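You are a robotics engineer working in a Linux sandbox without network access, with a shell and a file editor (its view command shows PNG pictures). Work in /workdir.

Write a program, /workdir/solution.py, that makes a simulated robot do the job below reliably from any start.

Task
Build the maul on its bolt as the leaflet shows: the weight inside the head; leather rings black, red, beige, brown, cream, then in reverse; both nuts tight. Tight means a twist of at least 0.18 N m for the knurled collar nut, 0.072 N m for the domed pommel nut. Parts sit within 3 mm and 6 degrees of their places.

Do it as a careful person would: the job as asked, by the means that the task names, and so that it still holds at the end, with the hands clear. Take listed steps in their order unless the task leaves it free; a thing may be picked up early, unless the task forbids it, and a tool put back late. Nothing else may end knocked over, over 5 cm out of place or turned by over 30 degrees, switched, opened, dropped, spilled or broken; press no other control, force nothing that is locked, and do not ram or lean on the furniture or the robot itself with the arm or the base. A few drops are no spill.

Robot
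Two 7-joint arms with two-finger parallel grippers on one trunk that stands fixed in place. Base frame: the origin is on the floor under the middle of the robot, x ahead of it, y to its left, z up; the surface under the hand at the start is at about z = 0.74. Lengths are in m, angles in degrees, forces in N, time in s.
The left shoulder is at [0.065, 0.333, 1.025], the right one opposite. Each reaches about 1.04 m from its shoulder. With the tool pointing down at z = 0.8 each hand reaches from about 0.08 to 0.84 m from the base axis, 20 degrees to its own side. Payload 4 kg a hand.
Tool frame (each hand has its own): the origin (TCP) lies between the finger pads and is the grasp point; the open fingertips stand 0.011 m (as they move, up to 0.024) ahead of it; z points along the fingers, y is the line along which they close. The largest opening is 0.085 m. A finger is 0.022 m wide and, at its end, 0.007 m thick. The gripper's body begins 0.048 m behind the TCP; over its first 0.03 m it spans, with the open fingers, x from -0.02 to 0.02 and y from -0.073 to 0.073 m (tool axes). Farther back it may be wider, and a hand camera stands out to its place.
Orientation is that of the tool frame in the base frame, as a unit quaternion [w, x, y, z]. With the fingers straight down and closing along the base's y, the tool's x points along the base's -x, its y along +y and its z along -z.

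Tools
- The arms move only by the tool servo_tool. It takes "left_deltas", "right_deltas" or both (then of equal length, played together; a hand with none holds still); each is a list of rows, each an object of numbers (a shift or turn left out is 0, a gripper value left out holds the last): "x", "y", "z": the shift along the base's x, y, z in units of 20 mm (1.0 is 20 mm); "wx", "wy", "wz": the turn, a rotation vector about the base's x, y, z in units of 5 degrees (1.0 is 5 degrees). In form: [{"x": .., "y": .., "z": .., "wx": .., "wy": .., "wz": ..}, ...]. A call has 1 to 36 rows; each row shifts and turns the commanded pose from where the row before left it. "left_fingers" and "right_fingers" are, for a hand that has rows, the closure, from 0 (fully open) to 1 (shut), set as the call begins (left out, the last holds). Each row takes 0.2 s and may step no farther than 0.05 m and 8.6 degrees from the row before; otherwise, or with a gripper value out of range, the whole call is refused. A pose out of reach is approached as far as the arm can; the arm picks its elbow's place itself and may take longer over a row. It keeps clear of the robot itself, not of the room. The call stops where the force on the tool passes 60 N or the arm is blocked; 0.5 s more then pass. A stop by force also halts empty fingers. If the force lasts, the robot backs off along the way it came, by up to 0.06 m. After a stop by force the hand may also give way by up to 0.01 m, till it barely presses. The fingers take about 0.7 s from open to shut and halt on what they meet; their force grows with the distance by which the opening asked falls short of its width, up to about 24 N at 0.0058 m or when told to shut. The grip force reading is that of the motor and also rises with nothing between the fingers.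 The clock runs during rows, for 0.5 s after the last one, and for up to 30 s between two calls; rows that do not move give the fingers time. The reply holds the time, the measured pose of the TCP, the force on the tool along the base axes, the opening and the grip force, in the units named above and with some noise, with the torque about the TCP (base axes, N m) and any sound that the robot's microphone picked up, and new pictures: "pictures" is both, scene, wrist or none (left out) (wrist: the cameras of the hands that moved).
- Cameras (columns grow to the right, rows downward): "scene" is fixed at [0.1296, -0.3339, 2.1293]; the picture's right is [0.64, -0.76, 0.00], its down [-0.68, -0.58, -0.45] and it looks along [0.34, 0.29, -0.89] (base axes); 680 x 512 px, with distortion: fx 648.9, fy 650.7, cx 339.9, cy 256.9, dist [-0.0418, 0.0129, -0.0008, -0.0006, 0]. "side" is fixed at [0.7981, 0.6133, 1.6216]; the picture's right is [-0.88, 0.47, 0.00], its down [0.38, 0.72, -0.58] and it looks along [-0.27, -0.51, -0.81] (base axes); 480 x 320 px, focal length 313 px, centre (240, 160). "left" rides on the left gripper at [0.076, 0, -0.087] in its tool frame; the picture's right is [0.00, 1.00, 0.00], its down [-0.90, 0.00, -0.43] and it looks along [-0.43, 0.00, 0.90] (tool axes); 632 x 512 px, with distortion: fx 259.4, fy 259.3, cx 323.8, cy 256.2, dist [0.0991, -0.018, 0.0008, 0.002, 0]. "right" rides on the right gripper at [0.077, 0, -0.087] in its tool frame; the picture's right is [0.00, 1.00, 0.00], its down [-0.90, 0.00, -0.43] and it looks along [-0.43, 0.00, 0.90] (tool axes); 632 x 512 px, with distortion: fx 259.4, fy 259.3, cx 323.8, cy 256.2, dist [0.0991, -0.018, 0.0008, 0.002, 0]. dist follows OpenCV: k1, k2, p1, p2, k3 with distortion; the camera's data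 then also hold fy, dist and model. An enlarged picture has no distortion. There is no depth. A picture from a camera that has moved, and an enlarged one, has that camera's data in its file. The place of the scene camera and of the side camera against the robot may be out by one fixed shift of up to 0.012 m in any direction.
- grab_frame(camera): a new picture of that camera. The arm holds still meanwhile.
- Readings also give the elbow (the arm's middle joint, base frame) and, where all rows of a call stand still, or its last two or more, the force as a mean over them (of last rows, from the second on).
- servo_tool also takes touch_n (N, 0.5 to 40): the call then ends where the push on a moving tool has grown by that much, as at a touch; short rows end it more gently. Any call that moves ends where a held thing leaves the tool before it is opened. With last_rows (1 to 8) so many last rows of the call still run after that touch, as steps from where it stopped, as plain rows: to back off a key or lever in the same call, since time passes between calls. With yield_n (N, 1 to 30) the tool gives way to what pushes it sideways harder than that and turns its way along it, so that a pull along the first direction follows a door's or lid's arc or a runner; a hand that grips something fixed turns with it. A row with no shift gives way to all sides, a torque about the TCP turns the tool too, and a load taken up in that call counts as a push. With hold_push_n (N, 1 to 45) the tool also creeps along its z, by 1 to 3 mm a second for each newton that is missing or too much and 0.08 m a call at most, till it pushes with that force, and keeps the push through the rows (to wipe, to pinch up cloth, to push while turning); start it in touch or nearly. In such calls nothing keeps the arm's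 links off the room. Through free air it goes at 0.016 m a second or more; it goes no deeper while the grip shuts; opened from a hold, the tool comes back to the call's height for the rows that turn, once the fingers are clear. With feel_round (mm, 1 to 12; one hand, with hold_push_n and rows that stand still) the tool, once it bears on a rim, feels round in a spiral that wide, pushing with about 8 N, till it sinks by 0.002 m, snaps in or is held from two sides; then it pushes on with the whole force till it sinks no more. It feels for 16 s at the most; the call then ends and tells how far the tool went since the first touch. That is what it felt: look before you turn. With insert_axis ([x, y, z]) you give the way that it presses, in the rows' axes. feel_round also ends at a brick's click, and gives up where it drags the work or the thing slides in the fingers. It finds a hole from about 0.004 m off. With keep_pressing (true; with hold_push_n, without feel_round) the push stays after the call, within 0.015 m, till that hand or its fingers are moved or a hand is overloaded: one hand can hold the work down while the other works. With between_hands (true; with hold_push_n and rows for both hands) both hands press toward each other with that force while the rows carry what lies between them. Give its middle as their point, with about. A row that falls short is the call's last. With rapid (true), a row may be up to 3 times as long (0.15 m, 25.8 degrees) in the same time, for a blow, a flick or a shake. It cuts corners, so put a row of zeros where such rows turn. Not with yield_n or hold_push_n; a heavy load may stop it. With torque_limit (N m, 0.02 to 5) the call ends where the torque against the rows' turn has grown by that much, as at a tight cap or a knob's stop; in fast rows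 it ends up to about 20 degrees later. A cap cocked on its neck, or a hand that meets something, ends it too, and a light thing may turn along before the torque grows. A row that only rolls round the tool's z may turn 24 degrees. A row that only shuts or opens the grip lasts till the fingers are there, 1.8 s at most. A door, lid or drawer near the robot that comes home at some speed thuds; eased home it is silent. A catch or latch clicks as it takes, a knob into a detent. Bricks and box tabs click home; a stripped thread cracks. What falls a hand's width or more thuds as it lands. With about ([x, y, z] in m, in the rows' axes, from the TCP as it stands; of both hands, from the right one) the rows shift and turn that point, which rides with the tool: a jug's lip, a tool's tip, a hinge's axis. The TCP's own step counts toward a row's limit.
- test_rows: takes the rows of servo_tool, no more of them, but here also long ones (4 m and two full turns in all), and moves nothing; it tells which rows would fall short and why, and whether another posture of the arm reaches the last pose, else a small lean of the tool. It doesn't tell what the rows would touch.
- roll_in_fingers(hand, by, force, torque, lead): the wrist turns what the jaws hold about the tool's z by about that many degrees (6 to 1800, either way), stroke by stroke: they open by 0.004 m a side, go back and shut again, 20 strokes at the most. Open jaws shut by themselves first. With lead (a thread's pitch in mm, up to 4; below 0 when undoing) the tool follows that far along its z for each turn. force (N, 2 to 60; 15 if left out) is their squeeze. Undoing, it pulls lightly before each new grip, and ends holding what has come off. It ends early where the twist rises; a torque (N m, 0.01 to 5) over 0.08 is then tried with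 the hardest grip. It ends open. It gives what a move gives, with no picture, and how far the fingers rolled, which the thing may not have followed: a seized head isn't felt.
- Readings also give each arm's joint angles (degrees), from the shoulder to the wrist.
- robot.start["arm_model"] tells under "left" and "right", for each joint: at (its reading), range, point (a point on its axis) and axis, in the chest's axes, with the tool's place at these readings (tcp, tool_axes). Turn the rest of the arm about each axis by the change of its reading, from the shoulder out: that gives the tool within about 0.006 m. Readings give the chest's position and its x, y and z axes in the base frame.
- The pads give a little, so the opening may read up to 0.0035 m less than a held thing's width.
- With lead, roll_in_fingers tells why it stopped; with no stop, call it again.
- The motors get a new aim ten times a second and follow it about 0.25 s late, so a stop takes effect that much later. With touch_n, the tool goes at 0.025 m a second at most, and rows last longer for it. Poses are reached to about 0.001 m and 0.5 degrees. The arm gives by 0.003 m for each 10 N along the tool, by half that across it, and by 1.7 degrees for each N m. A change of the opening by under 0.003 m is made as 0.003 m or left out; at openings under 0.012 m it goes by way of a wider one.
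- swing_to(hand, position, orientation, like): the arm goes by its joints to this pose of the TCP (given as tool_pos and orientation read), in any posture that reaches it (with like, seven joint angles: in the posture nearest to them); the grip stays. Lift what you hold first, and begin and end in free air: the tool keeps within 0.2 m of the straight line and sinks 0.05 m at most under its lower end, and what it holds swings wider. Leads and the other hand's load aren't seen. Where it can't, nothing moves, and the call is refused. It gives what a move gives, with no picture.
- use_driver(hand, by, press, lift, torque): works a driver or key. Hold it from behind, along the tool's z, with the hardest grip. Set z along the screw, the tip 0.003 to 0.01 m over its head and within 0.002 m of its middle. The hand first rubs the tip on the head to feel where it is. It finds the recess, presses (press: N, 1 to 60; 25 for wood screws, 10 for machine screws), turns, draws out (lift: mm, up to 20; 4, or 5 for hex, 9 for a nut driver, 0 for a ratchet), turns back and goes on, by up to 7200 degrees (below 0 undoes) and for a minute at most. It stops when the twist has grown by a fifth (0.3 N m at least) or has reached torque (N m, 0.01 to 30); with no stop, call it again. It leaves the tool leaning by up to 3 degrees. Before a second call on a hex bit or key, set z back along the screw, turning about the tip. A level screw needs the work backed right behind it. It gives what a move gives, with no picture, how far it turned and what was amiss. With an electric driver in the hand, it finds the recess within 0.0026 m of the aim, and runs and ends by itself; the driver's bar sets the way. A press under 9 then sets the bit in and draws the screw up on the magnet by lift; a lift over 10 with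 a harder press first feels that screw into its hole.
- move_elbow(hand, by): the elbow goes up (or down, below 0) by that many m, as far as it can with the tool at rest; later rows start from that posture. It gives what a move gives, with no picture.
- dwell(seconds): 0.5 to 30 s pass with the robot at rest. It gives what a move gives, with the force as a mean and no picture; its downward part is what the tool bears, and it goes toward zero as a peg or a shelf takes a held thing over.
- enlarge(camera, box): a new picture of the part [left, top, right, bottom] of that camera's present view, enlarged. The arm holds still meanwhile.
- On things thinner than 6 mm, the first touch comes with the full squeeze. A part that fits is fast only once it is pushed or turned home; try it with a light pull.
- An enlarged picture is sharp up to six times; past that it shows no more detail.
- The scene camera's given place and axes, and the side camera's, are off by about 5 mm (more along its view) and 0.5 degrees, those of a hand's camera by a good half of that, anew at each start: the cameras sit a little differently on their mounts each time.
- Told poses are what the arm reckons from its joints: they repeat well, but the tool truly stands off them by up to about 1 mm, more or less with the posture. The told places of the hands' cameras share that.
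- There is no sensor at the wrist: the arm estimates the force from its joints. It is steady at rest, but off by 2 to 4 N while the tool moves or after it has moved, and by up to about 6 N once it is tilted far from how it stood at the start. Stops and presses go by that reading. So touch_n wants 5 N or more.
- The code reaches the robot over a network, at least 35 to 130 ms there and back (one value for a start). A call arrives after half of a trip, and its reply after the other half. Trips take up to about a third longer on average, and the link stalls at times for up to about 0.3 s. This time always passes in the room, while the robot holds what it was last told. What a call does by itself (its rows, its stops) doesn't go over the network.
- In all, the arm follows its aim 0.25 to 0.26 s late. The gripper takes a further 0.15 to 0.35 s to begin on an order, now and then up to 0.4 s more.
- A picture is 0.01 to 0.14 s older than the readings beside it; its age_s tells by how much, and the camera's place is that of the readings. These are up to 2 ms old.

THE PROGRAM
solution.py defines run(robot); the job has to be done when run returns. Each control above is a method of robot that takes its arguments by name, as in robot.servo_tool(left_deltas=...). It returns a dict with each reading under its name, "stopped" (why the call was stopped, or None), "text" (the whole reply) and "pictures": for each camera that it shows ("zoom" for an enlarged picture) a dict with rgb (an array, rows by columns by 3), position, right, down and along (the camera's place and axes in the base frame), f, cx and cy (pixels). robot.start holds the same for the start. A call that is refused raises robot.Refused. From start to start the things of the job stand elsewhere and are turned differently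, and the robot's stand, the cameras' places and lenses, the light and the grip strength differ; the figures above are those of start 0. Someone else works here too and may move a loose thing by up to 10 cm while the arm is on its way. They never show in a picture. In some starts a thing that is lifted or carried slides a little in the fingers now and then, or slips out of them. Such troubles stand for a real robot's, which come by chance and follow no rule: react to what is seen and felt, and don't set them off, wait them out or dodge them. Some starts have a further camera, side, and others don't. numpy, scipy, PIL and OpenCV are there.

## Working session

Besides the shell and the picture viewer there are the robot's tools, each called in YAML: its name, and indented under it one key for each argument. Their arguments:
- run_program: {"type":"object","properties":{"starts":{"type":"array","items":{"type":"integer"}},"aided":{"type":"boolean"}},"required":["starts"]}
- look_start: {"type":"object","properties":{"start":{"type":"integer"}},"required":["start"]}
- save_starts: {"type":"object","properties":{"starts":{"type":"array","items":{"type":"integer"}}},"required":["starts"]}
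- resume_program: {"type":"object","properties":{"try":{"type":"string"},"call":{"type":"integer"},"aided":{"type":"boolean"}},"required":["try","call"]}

Start 0 reads:
t: 0.0
left_tool_pos: [0.4415, 0.317, 1.1055]
left_orientation: [0.0, 0.001, 1.0, 0.0]
left_wrist_force: [0.0, 0.0, 0.0]
left_moment: [0.0, 0.0, 0.0]
left_gripper_width: 0.0852
left_grasp_force: 0.1
left_joint angles: [58.4, 19.1, 79.3, 86.9, -18.8, 89.4, -159.5]
left_elbow: [0.1439, 0.213, 1.42]
right_tool_pos: [0.4402, -0.1308, 1.1078]
right_orientation: [0.0, 0.0, 1.0, 0.0]
right_wrist_force: [0.0, 0.0, 0.0]
right_moment: [0.0, 0.0, 0.0]
right_gripper_width: 0.0852
right_grasp_force: 0.2
right_joint angles: [8.3, 18.1, -27.8, 75.5, 8.3, 88.4, 144.8]
right_elbow: [0.188, -0.317, 1.426]
chest position: [-0.0001, 0.0001, 1.0248]
chest axes: [[1.0, -0.0002, 0.0], [0.0002, 1.0, 0.0], [0.0, 0.0, 1.0]]
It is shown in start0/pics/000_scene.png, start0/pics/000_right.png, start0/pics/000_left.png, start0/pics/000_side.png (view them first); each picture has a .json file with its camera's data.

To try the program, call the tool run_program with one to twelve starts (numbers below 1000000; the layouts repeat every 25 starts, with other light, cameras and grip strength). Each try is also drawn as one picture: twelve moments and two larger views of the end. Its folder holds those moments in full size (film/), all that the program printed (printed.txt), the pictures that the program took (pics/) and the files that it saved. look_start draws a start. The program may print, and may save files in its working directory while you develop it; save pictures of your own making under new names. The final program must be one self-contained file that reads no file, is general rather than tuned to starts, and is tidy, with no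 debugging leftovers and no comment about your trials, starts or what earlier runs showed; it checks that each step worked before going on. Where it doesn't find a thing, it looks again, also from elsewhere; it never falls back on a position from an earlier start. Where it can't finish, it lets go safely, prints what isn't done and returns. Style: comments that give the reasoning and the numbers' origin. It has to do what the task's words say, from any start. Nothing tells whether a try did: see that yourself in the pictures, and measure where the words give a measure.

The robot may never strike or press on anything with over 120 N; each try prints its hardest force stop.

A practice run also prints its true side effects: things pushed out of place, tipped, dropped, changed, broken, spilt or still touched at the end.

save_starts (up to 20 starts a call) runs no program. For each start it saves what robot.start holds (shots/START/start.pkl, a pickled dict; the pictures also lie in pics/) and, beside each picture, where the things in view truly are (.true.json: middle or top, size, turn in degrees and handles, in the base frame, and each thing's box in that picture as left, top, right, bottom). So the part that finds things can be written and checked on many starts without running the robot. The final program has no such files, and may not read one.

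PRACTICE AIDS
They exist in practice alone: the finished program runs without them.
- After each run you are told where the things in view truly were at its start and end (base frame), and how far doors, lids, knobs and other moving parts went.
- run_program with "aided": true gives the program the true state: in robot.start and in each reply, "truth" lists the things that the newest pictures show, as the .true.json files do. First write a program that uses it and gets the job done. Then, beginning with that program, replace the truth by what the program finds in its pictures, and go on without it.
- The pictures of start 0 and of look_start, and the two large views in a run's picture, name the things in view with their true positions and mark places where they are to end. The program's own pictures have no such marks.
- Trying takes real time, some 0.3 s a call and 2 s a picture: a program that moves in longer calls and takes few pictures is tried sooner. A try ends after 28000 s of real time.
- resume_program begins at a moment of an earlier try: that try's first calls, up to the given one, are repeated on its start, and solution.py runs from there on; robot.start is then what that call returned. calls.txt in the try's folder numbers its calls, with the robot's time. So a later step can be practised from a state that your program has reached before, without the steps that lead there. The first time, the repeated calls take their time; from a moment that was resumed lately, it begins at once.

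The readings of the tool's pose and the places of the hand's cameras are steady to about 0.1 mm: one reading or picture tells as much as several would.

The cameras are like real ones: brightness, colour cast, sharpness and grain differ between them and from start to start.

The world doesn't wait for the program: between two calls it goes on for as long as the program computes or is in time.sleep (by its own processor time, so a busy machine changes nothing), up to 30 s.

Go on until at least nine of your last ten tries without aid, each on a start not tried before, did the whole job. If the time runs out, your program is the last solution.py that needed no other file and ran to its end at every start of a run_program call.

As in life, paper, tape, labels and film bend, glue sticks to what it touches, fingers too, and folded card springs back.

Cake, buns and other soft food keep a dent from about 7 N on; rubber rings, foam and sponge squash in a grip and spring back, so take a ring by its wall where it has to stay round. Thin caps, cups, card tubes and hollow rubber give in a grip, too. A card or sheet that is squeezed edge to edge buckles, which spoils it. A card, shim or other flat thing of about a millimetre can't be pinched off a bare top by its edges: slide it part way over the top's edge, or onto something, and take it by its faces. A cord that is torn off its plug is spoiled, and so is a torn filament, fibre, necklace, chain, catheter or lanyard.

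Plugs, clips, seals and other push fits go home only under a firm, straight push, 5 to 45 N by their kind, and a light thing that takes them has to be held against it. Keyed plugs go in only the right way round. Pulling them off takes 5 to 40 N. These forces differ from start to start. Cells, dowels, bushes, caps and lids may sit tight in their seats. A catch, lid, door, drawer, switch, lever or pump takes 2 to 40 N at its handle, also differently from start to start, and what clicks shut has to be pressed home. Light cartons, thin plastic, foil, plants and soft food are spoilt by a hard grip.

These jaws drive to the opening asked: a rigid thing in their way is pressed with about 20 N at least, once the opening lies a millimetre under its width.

```bash
cd /workdir; ls -laR . | head -60; for f in start0/pics/*.json; do echo $f; cat $f; echo; done; nproc; free -g; python3 --version; pip list 2>/dev/null
```

```text
.:
total 16
drwxr-xr-x  4 agent agent 4096 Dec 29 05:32 .
drwxr-xr-x 22 root  root  4096 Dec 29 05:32 ..
drwxr-xr-x  2 agent agent 4096 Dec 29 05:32 pics
drwxr-xr-x  3 agent agent 4096 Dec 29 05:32 start0

./pics:
total 8
drwxr-xr-x 2 agent agent 4096 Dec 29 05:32 .
drwxr-xr-x 4 agent agent 4096 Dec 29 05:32 ..

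./start0:
total 12
drwxr-xr-x 3 agent agent 4096 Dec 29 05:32 .
drwxr-xr-x 4 agent agent 4096 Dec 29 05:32 ..
drwxr-xr-x 2 agent agent 4096 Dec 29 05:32 pics

./start0/pics:
total 1636
drwxr-xr-x 2 agent agent   4096 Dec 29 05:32 .
drwxr-xr-x 3 agent agent   4096 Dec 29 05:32 ..
-rw-r--r-- 1 agent agent    273 Jan  1  1970 000_left.json
-rw-r--r-- 1 agent agent 407633 Jan  1  1970 000_left.png
-rw-r--r-- 1 agent agent    274 Jan  1  1970 000_right.json
-rw-r--r-- 1 agent agent 428716 Jan  1  1970 000_right.png
-rw-r--r-- 1 agent agent    278 Jan  1  1970 000_scene.json
-rw-r--r-- 1 agent agent 553465 Jan  1  1970 000_scene.png
-rw-r--r-- 1 agent agent    196 Jan  1  1970 000_side.json
-rw-r--r-- 1 agent agent 250136 Jan  1  1970 000_side.png
start0/pics/000_left.json
{"position": [0.3648, 0.3177, 1.1927], "right": [0.0009, 1.0, -0.0002], "down": [0.9028, -0.0008, 0.4302], "along": [0.4302, -0.0006, -0.9028], "f": 259.4, "cx": 323.8, "cy": 256.2, "fy": 259.3, "dist": [0.0991, -0.018, 0.0008, 0.002, 0], "model": "radial", "age_s": 0.119}
start0/pics/000_right.json
{"position": [0.3641, -0.1304, 1.1941], "right": [-0.0009, 1.0, -0.0012], "down": [0.9034, 0.0014, 0.4288], "along": [0.4288, -0.0008, -0.9034], "f": 259.4, "cx": 323.8, "cy": 256.2, "fy": 259.3, "dist": [0.0991, -0.018, 0.0008, 0.002, 0], "model": "radial", "age_s": 0.126}
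start0/pics/000_scene.json
{"position": [0.1296, -0.3339, 2.1293], "right": [0.6446, -0.7646, 0.0], "down": [-0.6836, -0.5763, -0.448], "along": [0.3425, 0.2887, -0.8941], "f": 648.9, "cx": 339.9, "cy": 256.9, "fy": 650.7, "dist": [-0.0418, 0.0129, -0.0008, -0.0006, 0], "model": "radial", "age_s": 0.128}
start0/pics/000_side.json
{"position": [0.7981, 0.6133, 1.6216], "right": [-0.8842, 0.4671, 0.0], "down": [0.3802, 0.7197, -0.5809], "along": [-0.2714, -0.5136, -0.814], "f": 312.7, "cx": 240.0, "cy": 160.0, "age_s": 0.11}
2
               total        used        free      shared  buff/cache   available
Mem:               3           0           3           0           0           3
Swap:              0           0           0
Python 3.13.15
```

View /workdir/start0/pics/000_scene.png

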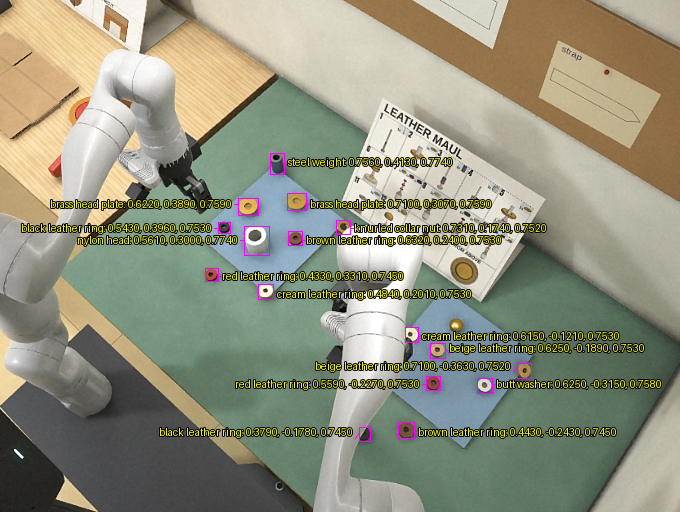

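View /workdir/start0/pics/000_right.png

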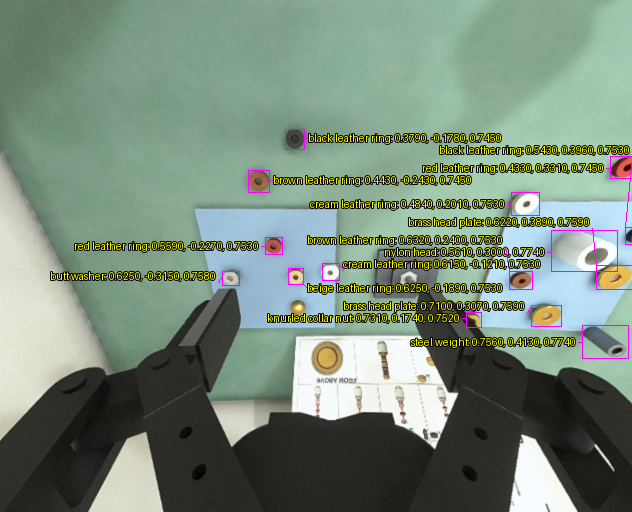

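View /workdir/start0/pics/000_left.png

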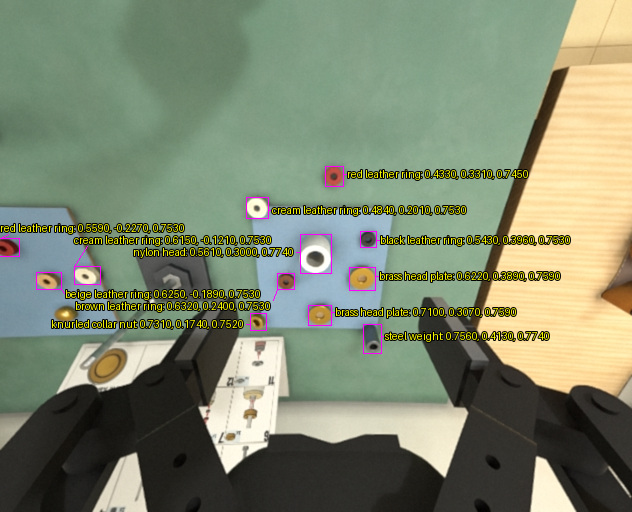

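View /workdir/start0/pics/000_side.png

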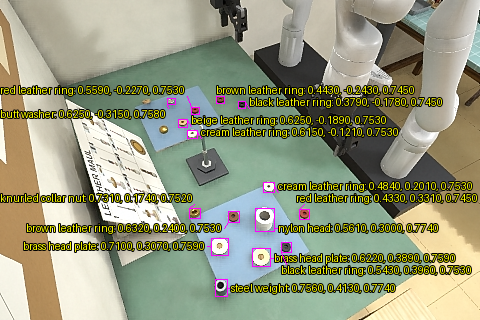

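save_starts:
  starts: [0,1,2,3,4,5,6,7,8,9,10,11,12]

```text
shots/0: start.pkl, pics/000_scene.true.json, pics/000_right.true.json, pics/000_left.true.json, pics/000_side.true.json
shots/1: start.pkl, pics/000_scene.true.json, pics/000_right.true.json, pics/000_left.true.json, pics/000_side.true.json
shots/2: start.pkl, pics/000_scene.true.json, pics/000_right.true.json, pics/000_left.true.json, pics/000_side.true.json
shots/3: start.pkl, pics/000_scene.true.json, pics/000_right.true.json, pics/000_left.true.json, pics/000_side.true.json
shots/4: start.pkl, pics/000_scene.true.json, pics/000_right.true.json, pics/000_left.true.json, pics/000_side.true.json
shots/5: start.pkl, pics/000_scene.true.json, pics/000_right.true.json, pics/000_left.true.json, pics/000_side.true.json
shots/6: start.pkl, pics/000_scene.true.json, pics/000_right.true.json, pics/000_left.true.json, pics/000_side.true.json
shots/7: start.pkl, pics/000_scene.true.json, pics/000_right.true.json, pics/000_left.true.json, pics/000_side.true.json
shots/8: start.pkl, pics/000_scene.true.json, pics/000_right.true.json, pics/000_left.true.json, pics/000_side.true.json
shots/9: start.pkl, pics/000_scene.true.json, pics/000_right.true.json, pics/000_left.true.json, pics/000_side.true.json
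shots/10: start.pkl, pics/000_scene.true.json, pics/000_right.true.json, pics/000_left.true.json, pics/000_side.true.json
shots/11: start.pkl, pics/000_scene.true.json, pics/000_right.true.json, pics/000_left.true.json, pics/000_side.true.json
shots/12: start.pkl, pics/000_scene.true.json, pics/000_right.true.json, pics/000_left.true.json, pics/000_side.true.json
```

```bash
cd /workdir; ls -R shots/0; for f in shots/0/pics/*.true.json; do echo $f; cat $f; echo; done; python3 -c "
import pickle
d=pickle.load(open('shots/0/start.pkl','rb'))
for k,v in d.items():
    if k=='pictures':
        for c,p in v.items(): print(c,{a:(b if a!='rgb' else b.shape) for a,b in p.items()})
    else: print(k,v)
"; python3 -c "import numpy,scipy,cv2,PIL;print(numpy.__version__,scipy.__version__,cv2.__version__,PIL.__version__)"
```

```text
shots/0:
pics
start.pkl

shots/0/pics:
000_left.json
000_left.png
000_left.true.json
000_right.json
000_right.png
000_right.true.json
000_scene.json
000_scene.png
000_scene.true.json
000_side.json
000_side.png
000_side.true.json
shots/0/pics/000_left.true.json
{"time_s": 0.0, "things": [{"name": "brass head plate", "centre": [0.622, 0.389, 0.759], "size": [0.048, 0.048, 0.006], "yaw": -91.0, "tilt": 0, "foot_top_z": [0.756, 0.762], "box": [349, 267, 375, 290]}, {"name": "nylon head", "centre": [0.561, 0.3, 0.774], "size": [0.052, 0.052, 0.052], "yaw": -129.0, "tilt": 0, "foot_top_z": [0.748, 0.8], "box": [300, 234, 331, 273]}, {"name": "brass head plate", "centre": [0.71, 0.307, 0.759], "size": [0.048, 0.048, 0.006], "yaw": -91.0, "tilt": 0, "foot_top_z": [0.756, 0.762], "box": [308, 305, 331, 325]}, {"name": "steel weight", "centre": [0.756, 0.413, 0.774], "size": [0.03, 0.03, 0.052], "yaw": -73.0, "tilt": 0, "foot_top_z": [0.748, 0.8], "box": [363,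 324, 381, 353]}, {"name": "black leather ring", "centre": [0.379, -0.178, 0.745], "size": [0.028, 0.028, 0.01], "yaw": 146.0, "tilt": 0, "foot_top_z": [0.74, 0.75]}, {"name": "red leather ring", "centre": [0.433, 0.331, 0.745], "size": [0.029, 0.029, 0.01], "yaw": 95.0, "tilt": 0, "foot_top_z": [0.74, 0.75], "box": [325, 166, 343, 186]}, {"name": "beige leather ring", "centre": [0.625, -0.189, 0.753], "size": [0.031, 0.031, 0.01], "yaw": 53.0, "tilt": 0, "foot_top_z": [0.748, 0.758], "box": [36, 272, 61, 289]}, {"name": "brown leather ring", "centre": [0.632, 0.24, 0.753], "size": [0.033, 0.033, 0.01], "yaw": -168.0, "tilt": 0, "foot_top_z": [0.748, 0.758], "box": [277, 273, 294, 289]}, {"name": "cream leather ring", "centre": [0.615, -0.121, 0.753], "size": [0.034, 0.034, 0.01], "yaw": 8.0, "tilt": 0, "foot_top_z": [0.748, 0.758], "box": [74, 266, 100, 284]}, {"name": "cream leather ring", "centre": [0.484, 0.201, 0.753], "size": [0.034, 0.034, 0.01], "yaw": 90.0, "tilt": 0, "foot_top_z": [0.748, 0.758], "box": [246, 197, 268, 218]}, {"name": "brown leather ring", "centre": [0.443, -0.243, 0.745], "size": [0.033, 0.033, 0.01], "yaw": -13.0, "tilt": 0, "foot_top_z": [0.74, 0.75]}, {"name": "beige leather ring", "centre": [0.71, -0.363, 0.752], "size": [0.031, 0.031, 0.01], "yaw": -112.0, "tilt": 31, "foot_top_z": [0.738, 0.767]}, {"name": "red leather ring", "centre": [0.559, -0.227, 0.753], "size": [0.029, 0.029, 0.01], "yaw": 168.0, "tilt": 0, "foot_top_z": [0.748, 0.758], "box": [-2, 238, 19, 256]}, {"name": "black leather ring", "centre": [0.543, 0.396, 0.753], "size": [0.028, 0.028, 0.01], "yaw": 60.0, "tilt": 0, "foot_top_z": [0.748, 0.758], "box": [360, 231, 376, 247]}, {"name": "butt washer", "centre": [0.625, -0.315, 0.758], "size": [0.03, 0.03, 0.005], "yaw":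 -90.0, "tilt": 0, "foot_top_z": [0.756, 0.761]}, {"name": "knurled collar nut", "centre": [0.731, 0.174, 0.752], "size": [0.032, 0.032, 0.012], "yaw": -154.0, "tilt": 23, "foot_top_z": [0.738, 0.766], "box": [250, 313, 266, 330]}]}
shots/0/pics/000_right.true.json
{"time_s": 0.0, "things": [{"name": "brass head plate", "centre": [0.622, 0.389, 0.759], "size": [0.048, 0.048, 0.006], "yaw": -91.0, "tilt": 0, "foot_top_z": [0.756, 0.762], "box": [596, 265, 632, 289]}, {"name": "nylon head", "centre": [0.561, 0.3, 0.774], "size": [0.052, 0.052, 0.052], "yaw": -129.0, "tilt": 0, "foot_top_z": [0.748, 0.8], "box": [551, 230, 617, 271]}, {"name": "brass head plate", "centre": [0.71, 0.307, 0.759], "size": [0.048, 0.048, 0.006], "yaw": -91.0, "tilt": 0, "foot_top_z": [0.756, 0.762], "box": [531, 305, 561, 326]}, {"name": "steel weight", "centre": [0.756, 0.413, 0.774], "size": [0.03, 0.03, 0.052], "yaw": -73.0, "tilt": 0, "foot_top_z": [0.748, 0.8], "box": [582, 325, 628, 358]}, {"name": "black leather ring", "centre": [0.379, -0.178, 0.745], "size": [0.028, 0.028, 0.01], "yaw": 146.0, "tilt": 0, "foot_top_z": [0.74, 0.75], "box": [285, 129, 304, 149]}, {"name": "red leather ring", "centre": [0.433, 0.331, 0.745], "size": [0.029, 0.029, 0.01], "yaw": 95.0, "tilt": 0, "foot_top_z": [0.74, 0.75], "box": [610, 156, 640, 178]}, {"name": "beige leather ring", "centre": [0.625, -0.189, 0.753], "size": [0.031, 0.031, 0.01], "yaw": 53.0, "tilt": 0, "foot_top_z": [0.748, 0.758], "box": [288, 268, 303, 284]}, {"name": "brown leather ring", "centre": [0.632, 0.24, 0.753], "size": [0.033, 0.033, 0.01], "yaw": -168.0, "tilt": 0, "foot_top_z": [0.748, 0.758], "box": [509, 271, 532, 289]}, {"name": "cream leather ring", "centre": [0.615, -0.121, 0.753], "size": [0.034, 0.034, 0.01], "yaw": 8.0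, "tilt": 0, "foot_top_z": [0.748, 0.758], "box": [322, 263, 339, 280]}, {"name": "cream leather ring", "centre": [0.484, 0.201, 0.753], "size": [0.034, 0.034, 0.01], "yaw": 90.0, "tilt": 0, "foot_top_z": [0.748, 0.758], "box": [511, 192, 539, 215]}, {"name": "brown leather ring", "centre": [0.443, -0.243, 0.745], "size": [0.033, 0.033, 0.01], "yaw": -13.0, "tilt": 0, "foot_top_z": [0.74, 0.75], "box": [248, 170, 269, 192]}, {"name": "beige leather ring", "centre": [0.71, -0.363, 0.752], "size": [0.031, 0.031, 0.01], "yaw": -112.0, "tilt": 31, "foot_top_z": [0.738, 0.767]}, {"name": "red leather ring", "centre": [0.559, -0.227, 0.753], "size": [0.029, 0.029, 0.01], "yaw": 168.0, "tilt": 0, "foot_top_z": [0.748, 0.758], "box": [265, 237, 282, 254]}, {"name": "black leather ring", "centre": [0.543, 0.396, 0.753], "size": [0.028, 0.028, 0.01], "yaw": 60.0, "tilt": 0, "foot_top_z": [0.748, 0.758], "box": [625, 227, 652, 244]}, {"name": "butt washer", "centre": [0.625, -0.315, 0.758], "size": [0.03, 0.03, 0.005], "yaw": -90.0, "tilt": 0, "foot_top_z": [0.756, 0.761], "box": [222, 271, 239, 285]}, {"name": "knurled collar nut", "centre": [0.731, 0.174, 0.752], "size": [0.032, 0.032, 0.012], "yaw": -154.0, "tilt": 23, "foot_top_z": [0.738, 0.766], "box": [466, 312, 481, 327]}]}
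shots/0/pics/000_scene.true.json
{"time_s": 0.0, "things": [{"name": "brass head plate", "centre": [0.622, 0.389, 0.759], "size": [0.048, 0.048, 0.006], "yaw": -91.0, "tilt": 0, "foot_top_z": [0.756, 0.762], "box": [238, 198, 258, 215]}, {"name": "nylon head", "centre": [0.561, 0.3, 0.774], "size": [0.052, 0.052, 0.052], "yaw": -129.0, "tilt": 0, "foot_top_z": [0.748, 0.8], "box": [244, 226, 269, 255]}, {"name": "brass head plate", "centre": [0.71, 0.307, 0.759], "size": [0.048, 0.048, 0.006], "yaw": -91.0, "tilt": 0, "foot_top_z": [0.756, 0.762], "box": [287, 193, 306, 210]}, {"name": "steel weight", "centre": [0.756, 0.413, 0.774], "size": [0.03, 0.03, 0.052], "yaw": -73.0, "tilt": 0, "foot_top_z": [0.748, 0.8], "box": [270, 153, 284, 174]}, {"name": "black leather ring", "centre": [0.379, -0.178, 0.745], "size": [0.028, 0.028, 0.01], "yaw": 146.0, "tilt": 0, "foot_top_z": [0.74, 0.75], "box": [359, 427, 370, 441]}, {"name": "red leather ring", "centre": [0.433, 0.331, 0.745], "size": [0.029, 0.029, 0.01], "yaw": 95.0, "tilt": 0, "foot_top_z": [0.74, 0.75], "box": [205, 268, 218, 281]}, {"name": "beige leather ring", "centre": [0.625, -0.189, 0.753], "size": [0.031, 0.031, 0.01], "yaw": 53.0, "tilt": 0, "foot_top_z": [0.748, 0.758], "box": [430, 343, 445, 358]}, {"name": "brown leather ring", "centre": [0.632, 0.24, 0.753], "size": [0.033, 0.033, 0.01], "yaw": -168.0, "tilt": 0, "foot_top_z": [0.748, 0.758], "box": [288, 231, 302, 245]}, {"name": "cream leather ring", "centre": [0.615, -0.121, 0.753], "size": [0.034, 0.034, 0.01], "yaw": 8.0, "tilt": 0, "foot_top_z": [0.748, 0.758], "box": [405, 327, 418, 342]}, {"name": "cream leather ring", "centre": [0.484, 0.201, 0.753], "size": [0.034, 0.034, 0.01], "yaw": 90.0, "tilt": 0, "foot_top_z": [0.748, 0.758], "box": [258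, 284, 273, 299]}, {"name": "brown leather ring", "centre": [0.443, -0.243, 0.745], "size": [0.033, 0.033, 0.01], "yaw": -13.0, "tilt": 0, "foot_top_z": [0.74, 0.75], "box": [398, 422, 414, 438]}, {"name": "beige leather ring", "centre": [0.71, -0.363, 0.752], "size": [0.031, 0.031, 0.01], "yaw": -112.0, "tilt": 31, "foot_top_z": [0.738, 0.767], "box": [517, 363, 531, 378]}, {"name": "red leather ring", "centre": [0.559, -0.227, 0.753], "size": [0.029, 0.029, 0.01], "yaw": 168.0, "tilt": 0, "foot_top_z": [0.748, 0.758], "box": [426, 376, 440, 390]}, {"name": "black leather ring", "centre": [0.543, 0.396, 0.753], "size": [0.028, 0.028, 0.01], "yaw": 60.0, "tilt": 0, "foot_top_z": [0.748, 0.758], "box": [218, 222, 230, 233]}, {"name": "butt washer", "centre": [0.625, -0.315, 0.758], "size": [0.03, 0.03, 0.005], "yaw": -90.0, "tilt": 0, "foot_top_z": [0.756, 0.761], "box": [477, 378, 492, 393]}, {"name": "knurled collar nut", "centre": [0.731, 0.174, 0.752], "size": [0.032, 0.032, 0.012], "yaw": -154.0, "tilt": 23, "foot_top_z": [0.738, 0.766], "box": [336, 220, 350, 234]}]}
shots/0/pics/000_side.true.json
{"time_s": 0.0, "things": [{"name": "brass head plate", "centre": [0.622, 0.389, 0.759], "size": [0.048, 0.048, 0.006], "yaw": -91.0, "tilt": 0, "foot_top_z": [0.756, 0.762], "box": [252, 248, 270, 266]}, {"name": "nylon head", "centre": [0.561, 0.3, 0.774], "size": [0.052, 0.052, 0.052], "yaw": -129.0, "tilt": 0, "foot_top_z": [0.748, 0.8], "box": [255, 208, 274, 231]}, {"name": "brass head plate", "centre": [0.71, 0.307, 0.759], "size": [0.048, 0.048, 0.006], "yaw": -91.0, "tilt": 0, "foot_top_z": [0.756, 0.762], "box": [211, 238, 228, 255]}, {"name": "steel weight", "centre": [0.756, 0.413, 0.774], "size": [0.03, 0.03, 0.052], "yaw": -73.0, "tilt": 0, "foot_top_z": [0.748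, 0.8], "box": [215, 279, 227, 296]}, {"name": "black leather ring", "centre": [0.379, -0.178, 0.745], "size": [0.028, 0.028, 0.01], "yaw": 146.0, "tilt": 0, "foot_top_z": [0.74, 0.75], "box": [238, 101, 245, 108]}, {"name": "red leather ring", "centre": [0.433, 0.331, 0.745], "size": [0.029, 0.029, 0.01], "yaw": 95.0, "tilt": 0, "foot_top_z": [0.74, 0.75], "box": [299, 209, 309, 219]}, {"name": "beige leather ring", "centre": [0.625, -0.189, 0.753], "size": [0.031, 0.031, 0.01], "yaw": 53.0, "tilt": 0, "foot_top_z": [0.748, 0.758], "box": [178, 119, 187, 127]}, {"name": "brown leather ring", "centre": [0.632, 0.24, 0.753], "size": [0.033, 0.033, 0.01], "yaw": -168.0, "tilt": 0, "foot_top_z": [0.748, 0.758], "box": [228, 211, 239, 222]}, {"name": "cream leather ring", "centre": [0.615, -0.121, 0.753], "size": [0.034, 0.034, 0.01], "yaw": 8.0, "tilt": 0, "foot_top_z": [0.748, 0.758], "box": [187, 130, 197, 138]}, {"name": "cream leather ring", "centre": [0.484, 0.201, 0.753], "size": [0.034, 0.034, 0.01], "yaw": 90.0, "tilt": 0, "foot_top_z": [0.748, 0.758], "box": [263, 182, 274, 192]}, {"name": "brown leather ring", "centre": [0.443, -0.243, 0.745], "size": [0.033, 0.033, 0.01], "yaw": -13.0, "tilt": 0, "foot_top_z": [0.74, 0.75], "box": [216, 96, 224, 103]}, {"name": "beige leather ring", "centre": [0.71, -0.363, 0.752], "size": [0.031, 0.031, 0.01], "yaw": -112.0, "tilt": 31, "foot_top_z": [0.738, 0.767]}, {"name": "red leather ring", "centre": [0.559, -0.227, 0.753], "size": [0.029, 0.029, 0.01], "yaw": 168.0, "tilt": 0, "foot_top_z": [0.748, 0.758], "box": [191, 107, 199, 114]}, {"name": "black leather ring", "centre": [0.543, 0.396, 0.753], "size": [0.028, 0.028, 0.01], "yaw": 60.0, "tilt": 0, "foot_top_z": [0.748, 0.758], "box": [281, 242, 291, 252]}, {"name": "butt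 washer", "centre": [0.625, -0.315, 0.758], "size": [0.03, 0.03, 0.005], "yaw": -90.0, "tilt": 0, "foot_top_z": [0.756, 0.761], "box": [167, 98, 175, 104]}, {"name": "knurled collar nut", "centre": [0.731, 0.174, 0.752], "size": [0.032, 0.032, 0.012], "yaw": -154.0, "tilt": 23, "foot_top_z": [0.738, 0.766], "box": [189, 208, 200, 218]}]}
stopped None
text t: 0.0
left_tool_pos: [0.4415, 0.317, 1.1055]
left_orientation: [0.0, 0.001, 1.0, 0.0]
left_wrist_force: [0.0, 0.0, 0.0]
left_moment: [0.0, 0.0, 0.0]
left_gripper_width: 0.0852
left_grasp_force: 0.1
left_joint angles: [58.4, 19.1, 79.3, 86.9, -18.8, 89.4, -159.5]
left_elbow: [0.1439, 0.213, 1.42]
right_tool_pos: [0.4402, -0.1308, 1.1078]
right_orientation: [0.0, 0.0, 1.0, 0.0]
right_wrist_force: [0.0, 0.0, 0.0]
right_moment: [0.0, 0.0, 0.0]
right_gripper_width: 0.0852
right_grasp_force: 0.2
right_joint angles: [8.3, 18.1, -27.8, 75.5, 8.3, 88.4, 144.8]
right_elbow: [0.188, -0.317, 1.426]
chest position: [-0.0001, 0.0001, 1.0248]
chest axes: [[1.0, -0.0002, 0.0], [0.0002, 1.0, 0.0], [0.0, 0.0, 1.0]]
t 0.0
left_tool_pos [0.4415, 0.317, 1.1055]
left_orientation [0.0, 0.001, 1.0, 0.0]
left_wrist_force [0.0, 0.0, 0.0]
left_moment [0.0, 0.0, 0.0]
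left_gripper_width 0.0852
left_grasp_force 0.1
left_joint angles [58.4, 19.1, 79.3, 86.9, -18.8, 89.4, -159.5]
left_elbow [0.1439, 0.213, 1.42]
right_tool_pos [0.4402, -0.1308, 1.1078]
right_orientation [0.0, 0.0, 1.0, 0.0]
right_wrist_force [0.0, 0.0, 0.0]
right_moment [0.0, 0.0, 0.0]
right_gripper_width 0.0852
right_grasp_force 0.2
right_joint angles [8.3, 18.1, -27.8, 75.5, 8.3, 88.4, 144.8]
right_elbow [0.188, -0.317, 1.426]
chest position [-0.0001, 0.0001, 1.0248]
chest axes [[1.0, -0.0002, 0.0], [0.0002, 1.0, 0.0], [0.0, 0.0, 1.0]]
scene {'position': array([ 0.1296, -0.3339,  2.1293]), 'right': array([ 0.6446, -0.7646,  0.    ]), 'down': array([-0.6836, -0.5763, -0.448 ]), 'along': array([ 0.3425,  0.2887, -0.8941]), 'f': 648.9, 'cx': 339.9, 'cy': 256.9, 'fy': 650.7, 'dist': array([-0.0418,  0.0129, -0.0008, -0.0006,  0.    ]), 'model': 'radial', 'age_s': 0.128, 'rgb': (512, 680, 3)}
right {'position': array([ 0.3641, -0.1304,  1.1941]), 'right': array([-9.0e-04,  1.0e+00, -1.2e-03]), 'down': array([0.9034, 0.0014, 0.4288]), 'along': array([ 4.288e-01, -8.000e-04, -9.034e-01]), 'f': 259.4, 'cx': 323.8, 'cy': 256.2, 'fy': 259.3, 'dist': array([ 0.0991, -0.018 ,  0.0008,  0.002 ,  0.    ]), 'model': 'radial', 'age_s': 0.126, 'rgb': (512, 632, 3)}
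left {'position': array([0.3648, 0.3177, 1.1927]), 'right': array([ 9.e-04,  1.e+00, -2.e-04]), 'down': array([ 9.028e-01, -8.000e-04,  4.302e-01]), 'along': array([ 4.302e-01, -6.000e-04, -9.028e-01]), 'f': 259.4, 'cx': 323.8, 'cy': 256.2, 'fy': 259.3, 'dist': array([ 0.0991, -0.018 ,  0.0008,  0.002 ,  0.    ]), 'model': 'radial', 'age_s': 0.119, 'rgb': (512, 632, 3)}
side {'position': array([0.7981, 0.6133, 1.6216]), 'right': array([-0.8842,  0.4671,  0.    ]), 'down': array([ 0.3802,  0.7197, -0.5809]), 'along': array([-0.2714, -0.5136, -0.814 ]), 'f': 312.7, 'cx': 240.0, 'cy': 160.0, 'age_s': 0.11, 'rgb': (320, 480, 3)}
arm_model {'left': {'at': [58.42, 19.15, 79.31, 86.93, -18.78, 89.36, -159.46], 'range': [[-175.0, 175.0], [-126.0, 126.0], [-175.0, 175.0], [2.0, 145.0], [-175.0, 175.0], [-117.0, 117.0], [-175.0, 175.0]], 'point': [[0.06, 0.33, -0.1284], [0.0646, 0.3328, 0.0], [0.1061, 0.2774, 0.1987], [0.1444, 0.2129, 0.3954], [0.3417, 0.2802, 0.3912], [0.441, 0.3171, 0.3902], [0.4412, 0.317, 0.2227]], 'axis': [[0.0, 0.0, -1.0], [0.8519, 0.5237, 0.0], [0.1718, -0.2794, 0.9447], [-0.3281, 0.888, 0.3223], [0.9367, 0.3499, -0.0102], [-0.3499, 0.9368, 0.0004], [0.0007, 0.0007, -1.0]], 'slides': [False, False, False, False, False, False, False], 'tcp': [0.4413, 0.3171, 0.0807], 'tool_axes': [[-1.0, 0.001, -0.0007], [0.001, 1.0, 0.0007], [0.0007, 0.0007, -1.0]]}, 'right': {'at': [8.34, 18.15, -27.82, 75.5, 8.34, 88.39, 144.84], 'range': [[-175.0, 175.0], [-126.0, 126.0], [-175.0, 175.0], [2.0, 145.0], [-175.0, 175.0], [-117.0, 117.0], [-175.0, 175.0]], 'point': [[0.06, -0.33, -0.1284], [0.0608, -0.3353, 0.0], [0.1265, -0.3321, 0.1999], [0.1878, -0.3174, 0.4008], [0.3543, -0.1921, 0.3957], [0.4407, -0.1309, 0.3926], [0.4405, -0.1308, 0.2252]], 'axis': [[0.0, 0.0, 1.0], [-0.1451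, 0.9894, 0.0], [-0.3082, -0.0452, -0.9503], [-0.5672, 0.8107, 0.1454], [-0.8166, -0.5765, 0.0288], [-0.5767, 0.8169, 0.0004], [0.0008, 0.0001, 1.0]], 'slides': [False, False, False, False, False, False, False], 'tcp': [0.4404, -0.1308, 0.0831], 'tool_axes': [[-1.0, -0.001, 0.0008], [-0.001, 1.0, -0.0001], [-0.0008, -0.0001, -1.0]]}}
2.3.5 1.16.1 4.12.0 12.3.0
```

save_starts:
  starts: [13,14,15,16,17,18,19,20,21,22,23,24]

```text
shots/13: start.pkl, pics/000_scene.true.json, pics/000_right.true.json, pics/000_left.true.json, pics/000_side.true.json
shots/14: start.pkl, pics/000_scene.true.json, pics/000_right.true.json, pics/000_left.true.json, pics/000_side.true.json
shots/15: start.pkl, pics/000_scene.true.json, pics/000_right.true.json, pics/000_left.true.json, pics/000_side.true.json
shots/16: start.pkl, pics/000_scene.true.json, pics/000_right.true.json, pics/000_left.true.json, pics/000_side.true.json
shots/17: start.pkl, pics/000_scene.true.json, pics/000_right.true.json, pics/000_left.true.json, pics/000_side.true.json
shots/18: start.pkl, pics/000_scene.true.json, pics/000_right.true.json, pics/000_left.true.json, pics/000_side.true.json
shots/19: start.pkl, pics/000_scene.true.json, pics/000_right.true.json, pics/000_left.true.json, pics/000_side.true.json
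shots/20: start.pkl, pics/000_scene.true.json, pics/000_right.true.json, pics/000_left.true.json, pics/000_side.true.json
shots/21: start.pkl, pics/000_scene.true.json, pics/000_right.true.json, pics/000_left.true.json, pics/000_side.true.json
shots/22: start.pkl, pics/000_scene.true.json, pics/000_right.true.json, pics/000_left.true.json, pics/000_side.true.json
shots/23: start.pkl, pics/000_scene.true.json, pics/000_right.true.json, pics/000_left.true.json, pics/000_side.true.json
shots/24: start.pkl, pics/000_scene.true.json, pics/000_right.true.json, pics/000_left.true.json, pics/000_side.true.json
```

```bash
cd /workdir; mkdir -p dev view; cat > dev/t1.py <<'E'
import pickle,json,glob,numpy as np,cv2
for s in range(25):
    d=pickle.load(open(f'shots/{s}/start.pkl','rb'))
    th={}
    for f in glob.glob(f'shots/{s}/pics/*.true.json'):
        for t in json.load(open(f))['things']:
            th[(t['name'],tuple(t['centre']))]=t
    print('== start',s,d['left_tool_pos'],d['right_tool_pos'],d['chest position'],list(d['pictures']))
    if s<6:
      for k in sorted(th):
        t=th[k]; print('   ',t['name'],t['centre'],t['size'],t['yaw'],t['tilt'],t['foot_top_z'],{a:b for a,b in t.items() if a not in('name','centre','size','yaw','tilt','foot_top_z','box')})
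    else:
        print(len(th),[(t['name'],t['tilt']) for t in th.values() if t['tilt']>0])
E
python3 dev/t1.py
```

```text
== start 0 [0.4415, 0.317, 1.1055] [0.4402, -0.1308, 1.1078] [-0.0001, 0.0001, 1.0248] ['scene', 'right', 'left', 'side']
    beige leather ring [0.625, -0.189, 0.753] [0.031, 0.031, 0.01] 53.0 0 [0.748, 0.758] {}
    beige leather ring [0.71, -0.363, 0.752] [0.031, 0.031, 0.01] -112.0 31 [0.738, 0.767] {}
    black leather ring [0.379, -0.178, 0.745] [0.028, 0.028, 0.01] 146.0 0 [0.74, 0.75] {}
    black leather ring [0.543, 0.396, 0.753] [0.028, 0.028, 0.01] 60.0 0 [0.748, 0.758] {}
    brass head plate [0.622, 0.389, 0.759] [0.048, 0.048, 0.006] -91.0 0 [0.756, 0.762] {}
    brass head plate [0.71, 0.307, 0.759] [0.048, 0.048, 0.006] -91.0 0 [0.756, 0.762] {}
    brown leather ring [0.443, -0.243, 0.745] [0.033, 0.033, 0.01] -13.0 0 [0.74, 0.75] {}
    brown leather ring [0.632, 0.24, 0.753] [0.033, 0.033, 0.01] -168.0 0 [0.748, 0.758] {}
    butt washer [0.625, -0.315, 0.758] [0.03, 0.03, 0.005] -90.0 0 [0.756, 0.761] {}
    cream leather ring [0.484, 0.201, 0.753] [0.034, 0.034, 0.01] 90.0 0 [0.748, 0.758] {}
    cream leather ring [0.615, -0.121, 0.753] [0.034, 0.034, 0.01] 8.0 0 [0.748, 0.758] {}
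    knurled collar nut [0.731, 0.174, 0.752] [0.032, 0.032, 0.012] -154.0 23 [0.738, 0.766] {}
    nylon head [0.561, 0.3, 0.774] [0.052, 0.052, 0.052] -129.0 0 [0.748, 0.8] {}
    red leather ring [0.433, 0.331, 0.745] [0.029, 0.029, 0.01] 95.0 0 [0.74, 0.75] {}
    red leather ring [0.559, -0.227, 0.753] [0.029, 0.029, 0.01] 168.0 0 [0.748, 0.758] {}
    steel weight [0.756, 0.413, 0.774] [0.03, 0.03, 0.052] -73.0 0 [0.748, 0.8] {}
== start 1 [0.4798, 0.4035, 1.0554] [0.4458, -0.1127, 1.1166] [-0.0001, 0.0, 1.0247] ['scene', 'right', 'left', 'side']
    beige leather ring [0.619, -0.367, 0.751] [0.031, 0.031, 0.01] -148.0 23 [0.738, 0.764] {}
    beige leather ring [0.659, -0.129, 0.753] [0.031, 0.031, 0.01] -95.0 0 [0.748, 0.758] {}
    black leather ring [0.375, 0.375, 0.745] [0.028, 0.028, 0.01] -39.0 0 [0.74, 0.75] {}
    black leather ring [0.484, -0.122, 0.751] [0.028, 0.028, 0.01] -131.0 26 [0.737, 0.764] {}
    brass head plate [0.625, 0.375, 0.759] [0.048, 0.048, 0.006] -90.0 0 [0.756, 0.762] {}
    brass head plate [0.715, 0.295, 0.759] [0.048, 0.048, 0.006] -90.0 0 [0.756, 0.762] {}
    brown leather ring [0.492, -0.362, 0.751] [0.033, 0.033, 0.01] 125.0 24 [0.738, 0.765] {}
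    brown leather ring [0.652, 0.255, 0.753] [0.033, 0.033, 0.01] -137.0 0 [0.748, 0.758] {}
    butt washer [0.625, -0.315, 0.758] [0.03, 0.03, 0.005] -90.0 0 [0.756, 0.761] {}
    cream leather ring [0.537, 0.403, 0.753] [0.034, 0.034, 0.01] -61.0 0 [0.748, 0.758] {}
    cream leather ring [0.646, -0.253, 0.753] [0.034, 0.034, 0.01] -41.0 0 [0.748, 0.758] {}
    knurled collar nut [0.571, 0.171, 0.754] [0.032, 0.032, 0.012] -89.0 0 [0.748, 0.76] {}
    nylon head [0.734, 0.385, 0.774] [0.052, 0.052, 0.052] -5.0 0 [0.748, 0.8] {}
    red leather ring [0.333, -0.101, 0.745] [0.029, 0.029, 0.01] -67.0 0 [0.74, 0.75] {}
    red leather ring [0.457, 0.331, 0.745] [0.029, 0.029, 0.01] -33.0 0 [0.74, 0.75] {}
    steel weight [0.726, 0.188, 0.774] [0.03, 0.03, 0.052] -1.0 0 [0.748, 0.8] {}
== start 2 [0.422, 0.1822, 1.0915] [0.4347, -0.1498, 1.07] [-0.0001, 0.0001, 1.0247] ['scene', 'right', 'left', 'side']
    beige leather ring [0.663, -0.28, 0.753] [0.031, 0.031, 0.01] -57.0 0 [0.748, 0.758] {}
    beige leather ring [0.73, -0.331, 0.753] [0.031, 0.031, 0.01] 64.0 0 [0.748, 0.758] {}
    black leather ring [0.444, 0.172, 0.745] [0.028, 0.028, 0.01] 166.0 0 [0.74, 0.75] {}
    black leather ring [0.506, -0.467, 0.753] [0.028, 0.028, 0.01] -18.0 0 [0.748, 0.758] {}
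    brass head plate [0.625, 0.258, 0.759] [0.048, 0.048, 0.006] -87.0 0 [0.756, 0.762] {}
    brass head plate [0.718, 0.182, 0.759] [0.048, 0.048, 0.006] -87.0 0 [0.756, 0.762] {}
    brown leather ring [0.37, -0.248, 0.745] [0.033, 0.033, 0.01] -128.0 0 [0.74, 0.75] {}
    brown leather ring [0.604, 0.104, 0.753] [0.033, 0.033, 0.01] 152.0 0 [0.748, 0.758] {}
    butt washer [0.62, -0.427, 0.758] [0.03, 0.03, 0.005] -84.0 0 [0.756, 0.761] {}
    cream leather ring [0.488, 0.114, 0.75] [0.034, 0.034, 0.01] -88.0 19 [0.74, 0.761] {}
    cream leather ring [0.599, -0.351, 0.753] [0.034, 0.034, 0.01] -101.0 0 [0.748, 0.758] {}
    knurled collar nut [0.737, 0.067, 0.754] [0.032, 0.032, 0.012] -4.0 0 [0.748, 0.76] {}
    nylon head [0.735, 0.265, 0.774] [0.052, 0.052, 0.052] -121.0 0 [0.748, 0.8] {}
    red leather ring [0.495, 0.254, 0.753] [0.029, 0.029, 0.01] 148.0 0 [0.748, 0.758] {}
    red leather ring [0.505, -0.236, 0.753] [0.029, 0.029, 0.01] -143.0 0 [0.748, 0.758] {}
    steel weight [0.568, 0.162, 0.774] [0.03, 0.03, 0.052] 112.0 0 [0.748, 0.8] {}
== start 3 [0.5113, 0.1849, 1.0491] [0.3863, -0.2486, 1.1549] [-0.0, -0.0, 1.0249] ['scene', 'right', 'left', 'side']
    beige leather ring [0.586, -0.291, 0.753] [0.031, 0.031, 0.01] -55.0 0 [0.748, 0.758] {}
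    beige leather ring [0.707, -0.368, 0.753] [0.031, 0.031, 0.01] -10.0 0 [0.748, 0.758] {}
    black leather ring [0.419, -0.351, 0.745] [0.028, 0.028, 0.01] 161.0 0 [0.74, 0.75] {}
    black leather ring [0.426, 0.027, 0.745] [0.028, 0.028, 0.01] 129.0 0 [0.74, 0.75] {}
    brass head plate [0.627, 0.222, 0.759] [0.048, 0.048, 0.006] -89.0 0 [0.756, 0.762] {}
    brass head plate [0.718, 0.144, 0.759] [0.048, 0.048, 0.006] -89.0 0 [0.756, 0.762] {}
    brown leather ring [0.56, -0.499, 0.753] [0.033, 0.033, 0.01] 140.0 0 [0.748, 0.758] {}
    brown leather ring [0.571, 0.084, 0.753] [0.033, 0.033, 0.01] -2.0 0 [0.748, 0.758] {}
    butt washer [0.625, -0.465, 0.758] [0.03, 0.03, 0.005] -90.0 0 [0.756, 0.761] {}
    cream leather ring [0.527, 0.206, 0.753] [0.034, 0.034, 0.01] 27.0 0 [0.748, 0.758] {}
    cream leather ring [0.616, -0.377, 0.753] [0.034, 0.034, 0.01] -144.0 0 [0.748, 0.758] {}
    knurled collar nut [0.615, 0.158, 0.754] [0.032, 0.032, 0.012] 90.0 0 [0.748, 0.76] {}
    nylon head [0.741, 0.243, 0.774] [0.052, 0.052, 0.052] -122.0 0 [0.748, 0.8] {}
    red leather ring [0.449, 0.141, 0.745] [0.029, 0.029, 0.01] 63.0 0 [0.74, 0.75] {}
    red leather ring [0.494, -0.513, 0.751] [0.029, 0.029, 0.01] -86.0 28 [0.738, 0.764] {}
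    steel weight [0.634, -0.03, 0.755] [0.03, 0.03, 0.052] -178.0 90 [0.734, 0.776] {}
== start 4 [0.4751, 0.2645, 1.0574] [0.425, -0.1764, 1.0995] [0.0, -0.0001, 1.025] ['scene', 'right', 'left', 'side']
    beige leather ring [0.729, -0.366, 0.753] [0.031, 0.031, 0.01] 176.0 0 [0.748, 0.758] {}
    beige leather ring [0.753, -0.205, 0.751] [0.031, 0.031, 0.01] -29.0 26 [0.737, 0.765] {}
    black leather ring [0.522, 0.124, 0.745] [0.028, 0.028, 0.01] 40.0 0 [0.74, 0.75] {}
    black leather ring [0.594, -0.208, 0.751] [0.028, 0.028, 0.01] 72.0 28 [0.737, 0.765] {}
    brass head plate [0.725, 0.275, 0.759] [0.048, 0.048, 0.006] -90.0 0 [0.756, 0.762] {}
    brass head plate [0.815, 0.195, 0.759] [0.048, 0.048, 0.006] -90.0 0 [0.756, 0.762] {}
    brown leather ring [0.656, -0.386, 0.753] [0.033, 0.033, 0.01] 87.0 0 [0.748, 0.758] {}
    brown leather ring [0.689, 0.123, 0.753] [0.033, 0.033, 0.01] 37.0 0 [0.748, 0.758] {}
    butt washer [0.725, -0.415, 0.758] [0.03, 0.03, 0.005] -90.0 0 [0.756, 0.761] {}
    cream leather ring [0.66, 0.198, 0.753] [0.034, 0.034, 0.01] 93.0 0 [0.748, 0.758] {}
    cream leather ring [0.661, -0.444, 0.753] [0.034, 0.034, 0.01] -131.0 0 [0.748, 0.758] {}
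    knurled collar nut [0.725, 0.195, 0.754] [0.032, 0.032, 0.012] -90.0 0 [0.748, 0.76] {}
    nylon head [0.815, 0.275, 0.774] [0.052, 0.052, 0.052] -90.0 0 [0.748, 0.8] {}
    red leather ring [0.529, -0.261, 0.745] [0.029, 0.029, 0.01] -149.0 0 [0.74, 0.75] {}
    red leather ring [0.621, 0.312, 0.753] [0.029, 0.029, 0.01] -79.0 0 [0.748, 0.758] {}
    steel weight [0.747, 0.136, 0.774] [0.03, 0.03, 0.052] -19.0 0 [0.748, 0.8] {}
== start 5 [0.4318, 0.159, 1.1103] [0.4168, -0.1942, 1.1197] [0.0, -0.0001, 1.0247] ['scene', 'right', 'left', 'side']
    beige leather ring [0.667, -0.363, 0.753] [0.031, 0.031, 0.01] -86.0 0 [0.748, 0.758] {}
    beige leather ring [0.785, -0.253, 0.751] [0.031, 0.031, 0.01] 78.0 23 [0.739, 0.762] {}
    black leather ring [0.421, 0.161, 0.745] [0.028, 0.028, 0.01] 49.0 0 [0.74, 0.75] {}
    black leather ring [0.554, -0.466, 0.753] [0.028, 0.028, 0.01] 169.0 0 [0.748, 0.758] {}
    brass head plate [0.675, 0.225, 0.759] [0.048, 0.048, 0.006] -90.0 0 [0.756, 0.762] {}
    brass head plate [0.765, 0.145, 0.759] [0.048, 0.048, 0.006] -90.0 0 [0.756, 0.762] {}
    brown leather ring [0.543, -0.275, 0.753] [0.033, 0.033, 0.01] -54.0 0 [0.748, 0.758] {}
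    brown leather ring [0.797, 0.217, 0.753] [0.033, 0.033, 0.01] -130.0 0 [0.748, 0.758] {}
    butt washer [0.675, -0.465, 0.758] [0.03, 0.03, 0.005] -90.0 0 [0.756, 0.761] {}
    cream leather ring [0.489, 0.094, 0.745] [0.034, 0.034, 0.01] -21.0 0 [0.74, 0.75] {}
    cream leather ring [0.742, -0.33, 0.753] [0.034, 0.034, 0.01] -80.0 0 [0.748, 0.758] {}
    knurled collar nut [0.703, 0.112, 0.754] [0.032, 0.032, 0.012] 29.0 0 [0.748, 0.76] {}
    nylon head [0.776, 0.035, 0.774] [0.052, 0.052, 0.052] 95.0 0 [0.748, 0.8] {}
    red leather ring [0.415, -0.355, 0.745] [0.029, 0.029, 0.01] 7.0 0 [0.74, 0.75] {}
    red leather ring [0.445, 0.035, 0.745] [0.029, 0.029, 0.01] -38.0 0 [0.74, 0.75] {}
    steel weight [0.696, -0.01, 0.755] [0.03, 0.03, 0.052] 179.0 90 [0.735, 0.775] {}
== start 6 [0.4696, 0.2732, 1.103] [0.3671, -0.0821, 1.1459] [0.0002, -0.0001, 1.0249] ['scene', 'right', 'left', 'side']
16 []
== start 7 [0.4221, 0.1823, 1.1093] [0.4464, -0.1115, 1.1212] [-0.0001, 0.0002, 1.0247] ['scene', 'right', 'left', 'side']
16 [('beige leather ring', 22), ('red leather ring', 21)]
== start 8 [0.4175, 0.193, 1.1321] [0.4352, -0.1485, 1.052] [-0.0001, -0.0001, 1.0246] ['scene', 'right', 'left', 'side']
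16 [('black leather ring', 25), ('red leather ring', 30)]
== start 9 [0.4519, 0.3023, 1.087] [0.4276, -0.1696, 1.0608] [-0.0002, 0.0, 1.0247] ['scene', 'right', 'left', 'side']
16 [('brown leather ring', 20)]
== start 10 [0.4054, 0.2175, 1.1381] [0.4308, -0.1607, 1.0889] [-0.0001, 0.0001, 1.0247] ['scene', 'right', 'left', 'side']
16 [('beige leather ring', 20), ('brown leather ring', 22), ('black leather ring', 20)]
== start 11 [0.4265, 0.1717, 1.1446] [0.3799, -0.2589, 1.1271] [-0.0, -0.0001, 1.0248] ['scene', 'right', 'left', 'side']
16 [('nylon head', 14), ('red leather ring', 27), ('cream leather ring', 24), ('beige leather ring', 28)]
== start 12 [0.4447, 0.3119, 1.1188] [0.4467, -0.1072, 1.1009] [-0.0, 0.0001, 1.0246] ['scene', 'right', 'left', 'side']
16 [('nylon head', 14), ('steel weight', 90), ('brown leather ring', 18), ('red leather ring', 30)]
== start 13 [0.4219, 0.1834, 1.1302] [0.4456, -0.1159, 1.118] [-0.0, 0.0001, 1.0249] ['scene', 'right', 'left', 'side']
16 [('beige leather ring', 23), ('cream leather ring', 28), ('beige leather ring', 24), ('knurled collar nut', 20)]
== start 14 [0.4427, 0.1235, 1.0936] [0.3951, -0.2348, 1.1177] [0.0001, 0.0001, 1.0247] ['scene', 'right', 'left', 'side']
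16 []
== start 15 [0.4479, 0.1039, 1.113] [0.4218, -0.1826, 1.1438] [0.0001, -0.0001, 1.0248] ['scene', 'right', 'left', 'side']
16 [('nylon head', 12), ('steel weight', 90)]
== start 16 [0.4514, 0.0882, 1.1151] [0.4288, -0.3338, 1.1307] [0.0001, -0.0001, 1.0247] ['scene', 'right', 'left', 'side']
16 [('black leather ring', 30)]
== start 17 [0.4019, 0.223, 1.1263] [0.4524, -0.0788, 1.1193] [0.0, -0.0001, 1.0245] ['scene', 'right', 'left', 'side']
16 [('nylon head', 14), ('black leather ring', 29)]
== start 18 [0.4965, 0.3819, 1.0557] [0.3722, -0.0542, 1.1532] [-0.0001, 0.0001, 1.0249] ['scene', 'right', 'left', 'side']
16 [('nylon head', 15), ('steel weight', 90), ('black leather ring', 27), ('beige leather ring', 25), ('cream leather ring', 24), ('beige leather ring', 26)]
== start 19 [0.4874, 0.2402, 1.0572] [0.3559, -0.1223, 1.1534] [0.0002, 0.0, 1.025] ['scene', 'right', 'left', 'side']
16 [('nylon head', 15), ('black leather ring', 26), ('cream leather ring', 21), ('beige leather ring', 22)]
== start 20 [0.4263, 0.1727, 1.0786] [0.476, -0.2631, 1.0635] [-0.0, -0.0, 1.0249] ['scene', 'right', 'left', 'side']
16 [('nylon head', 17)]
== start 21 [0.3579, 0.1164, 1.1441] [0.3953, -0.2345, 1.1302] [0.0, -0.0002, 1.0249] ['scene', 'right', 'left', 'side']
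16 [('nylon head', 13), ('red leather ring', 26), ('knurled collar nut', 24)]
== start 22 [0.4819, 0.252, 1.0603] [0.4389, -0.1357, 1.0531] [0.0002, -0.0001, 1.0248] ['scene', 'right', 'left', 'side']
16 [('nylon head', 13), ('red leather ring', 29), ('knurled collar nut', 20)]
== start 23 [0.4589, 0.2907, 1.0862] [0.4498, -0.0923, 1.1249] [-0.0, 0.0001, 1.0251] ['scene', 'right', 'left', 'side']
16 [('brown leather ring', 24), ('black leather ring', 24)]
== start 24 [0.4372, 0.1414, 1.1194] [0.4433, -0.3143, 1.1048] [-0.0, -0.0002, 1.0248] ['scene', 'right', 'left', 'side']
16 [('nylon head', 15), ('beige leather ring', 20)]
```

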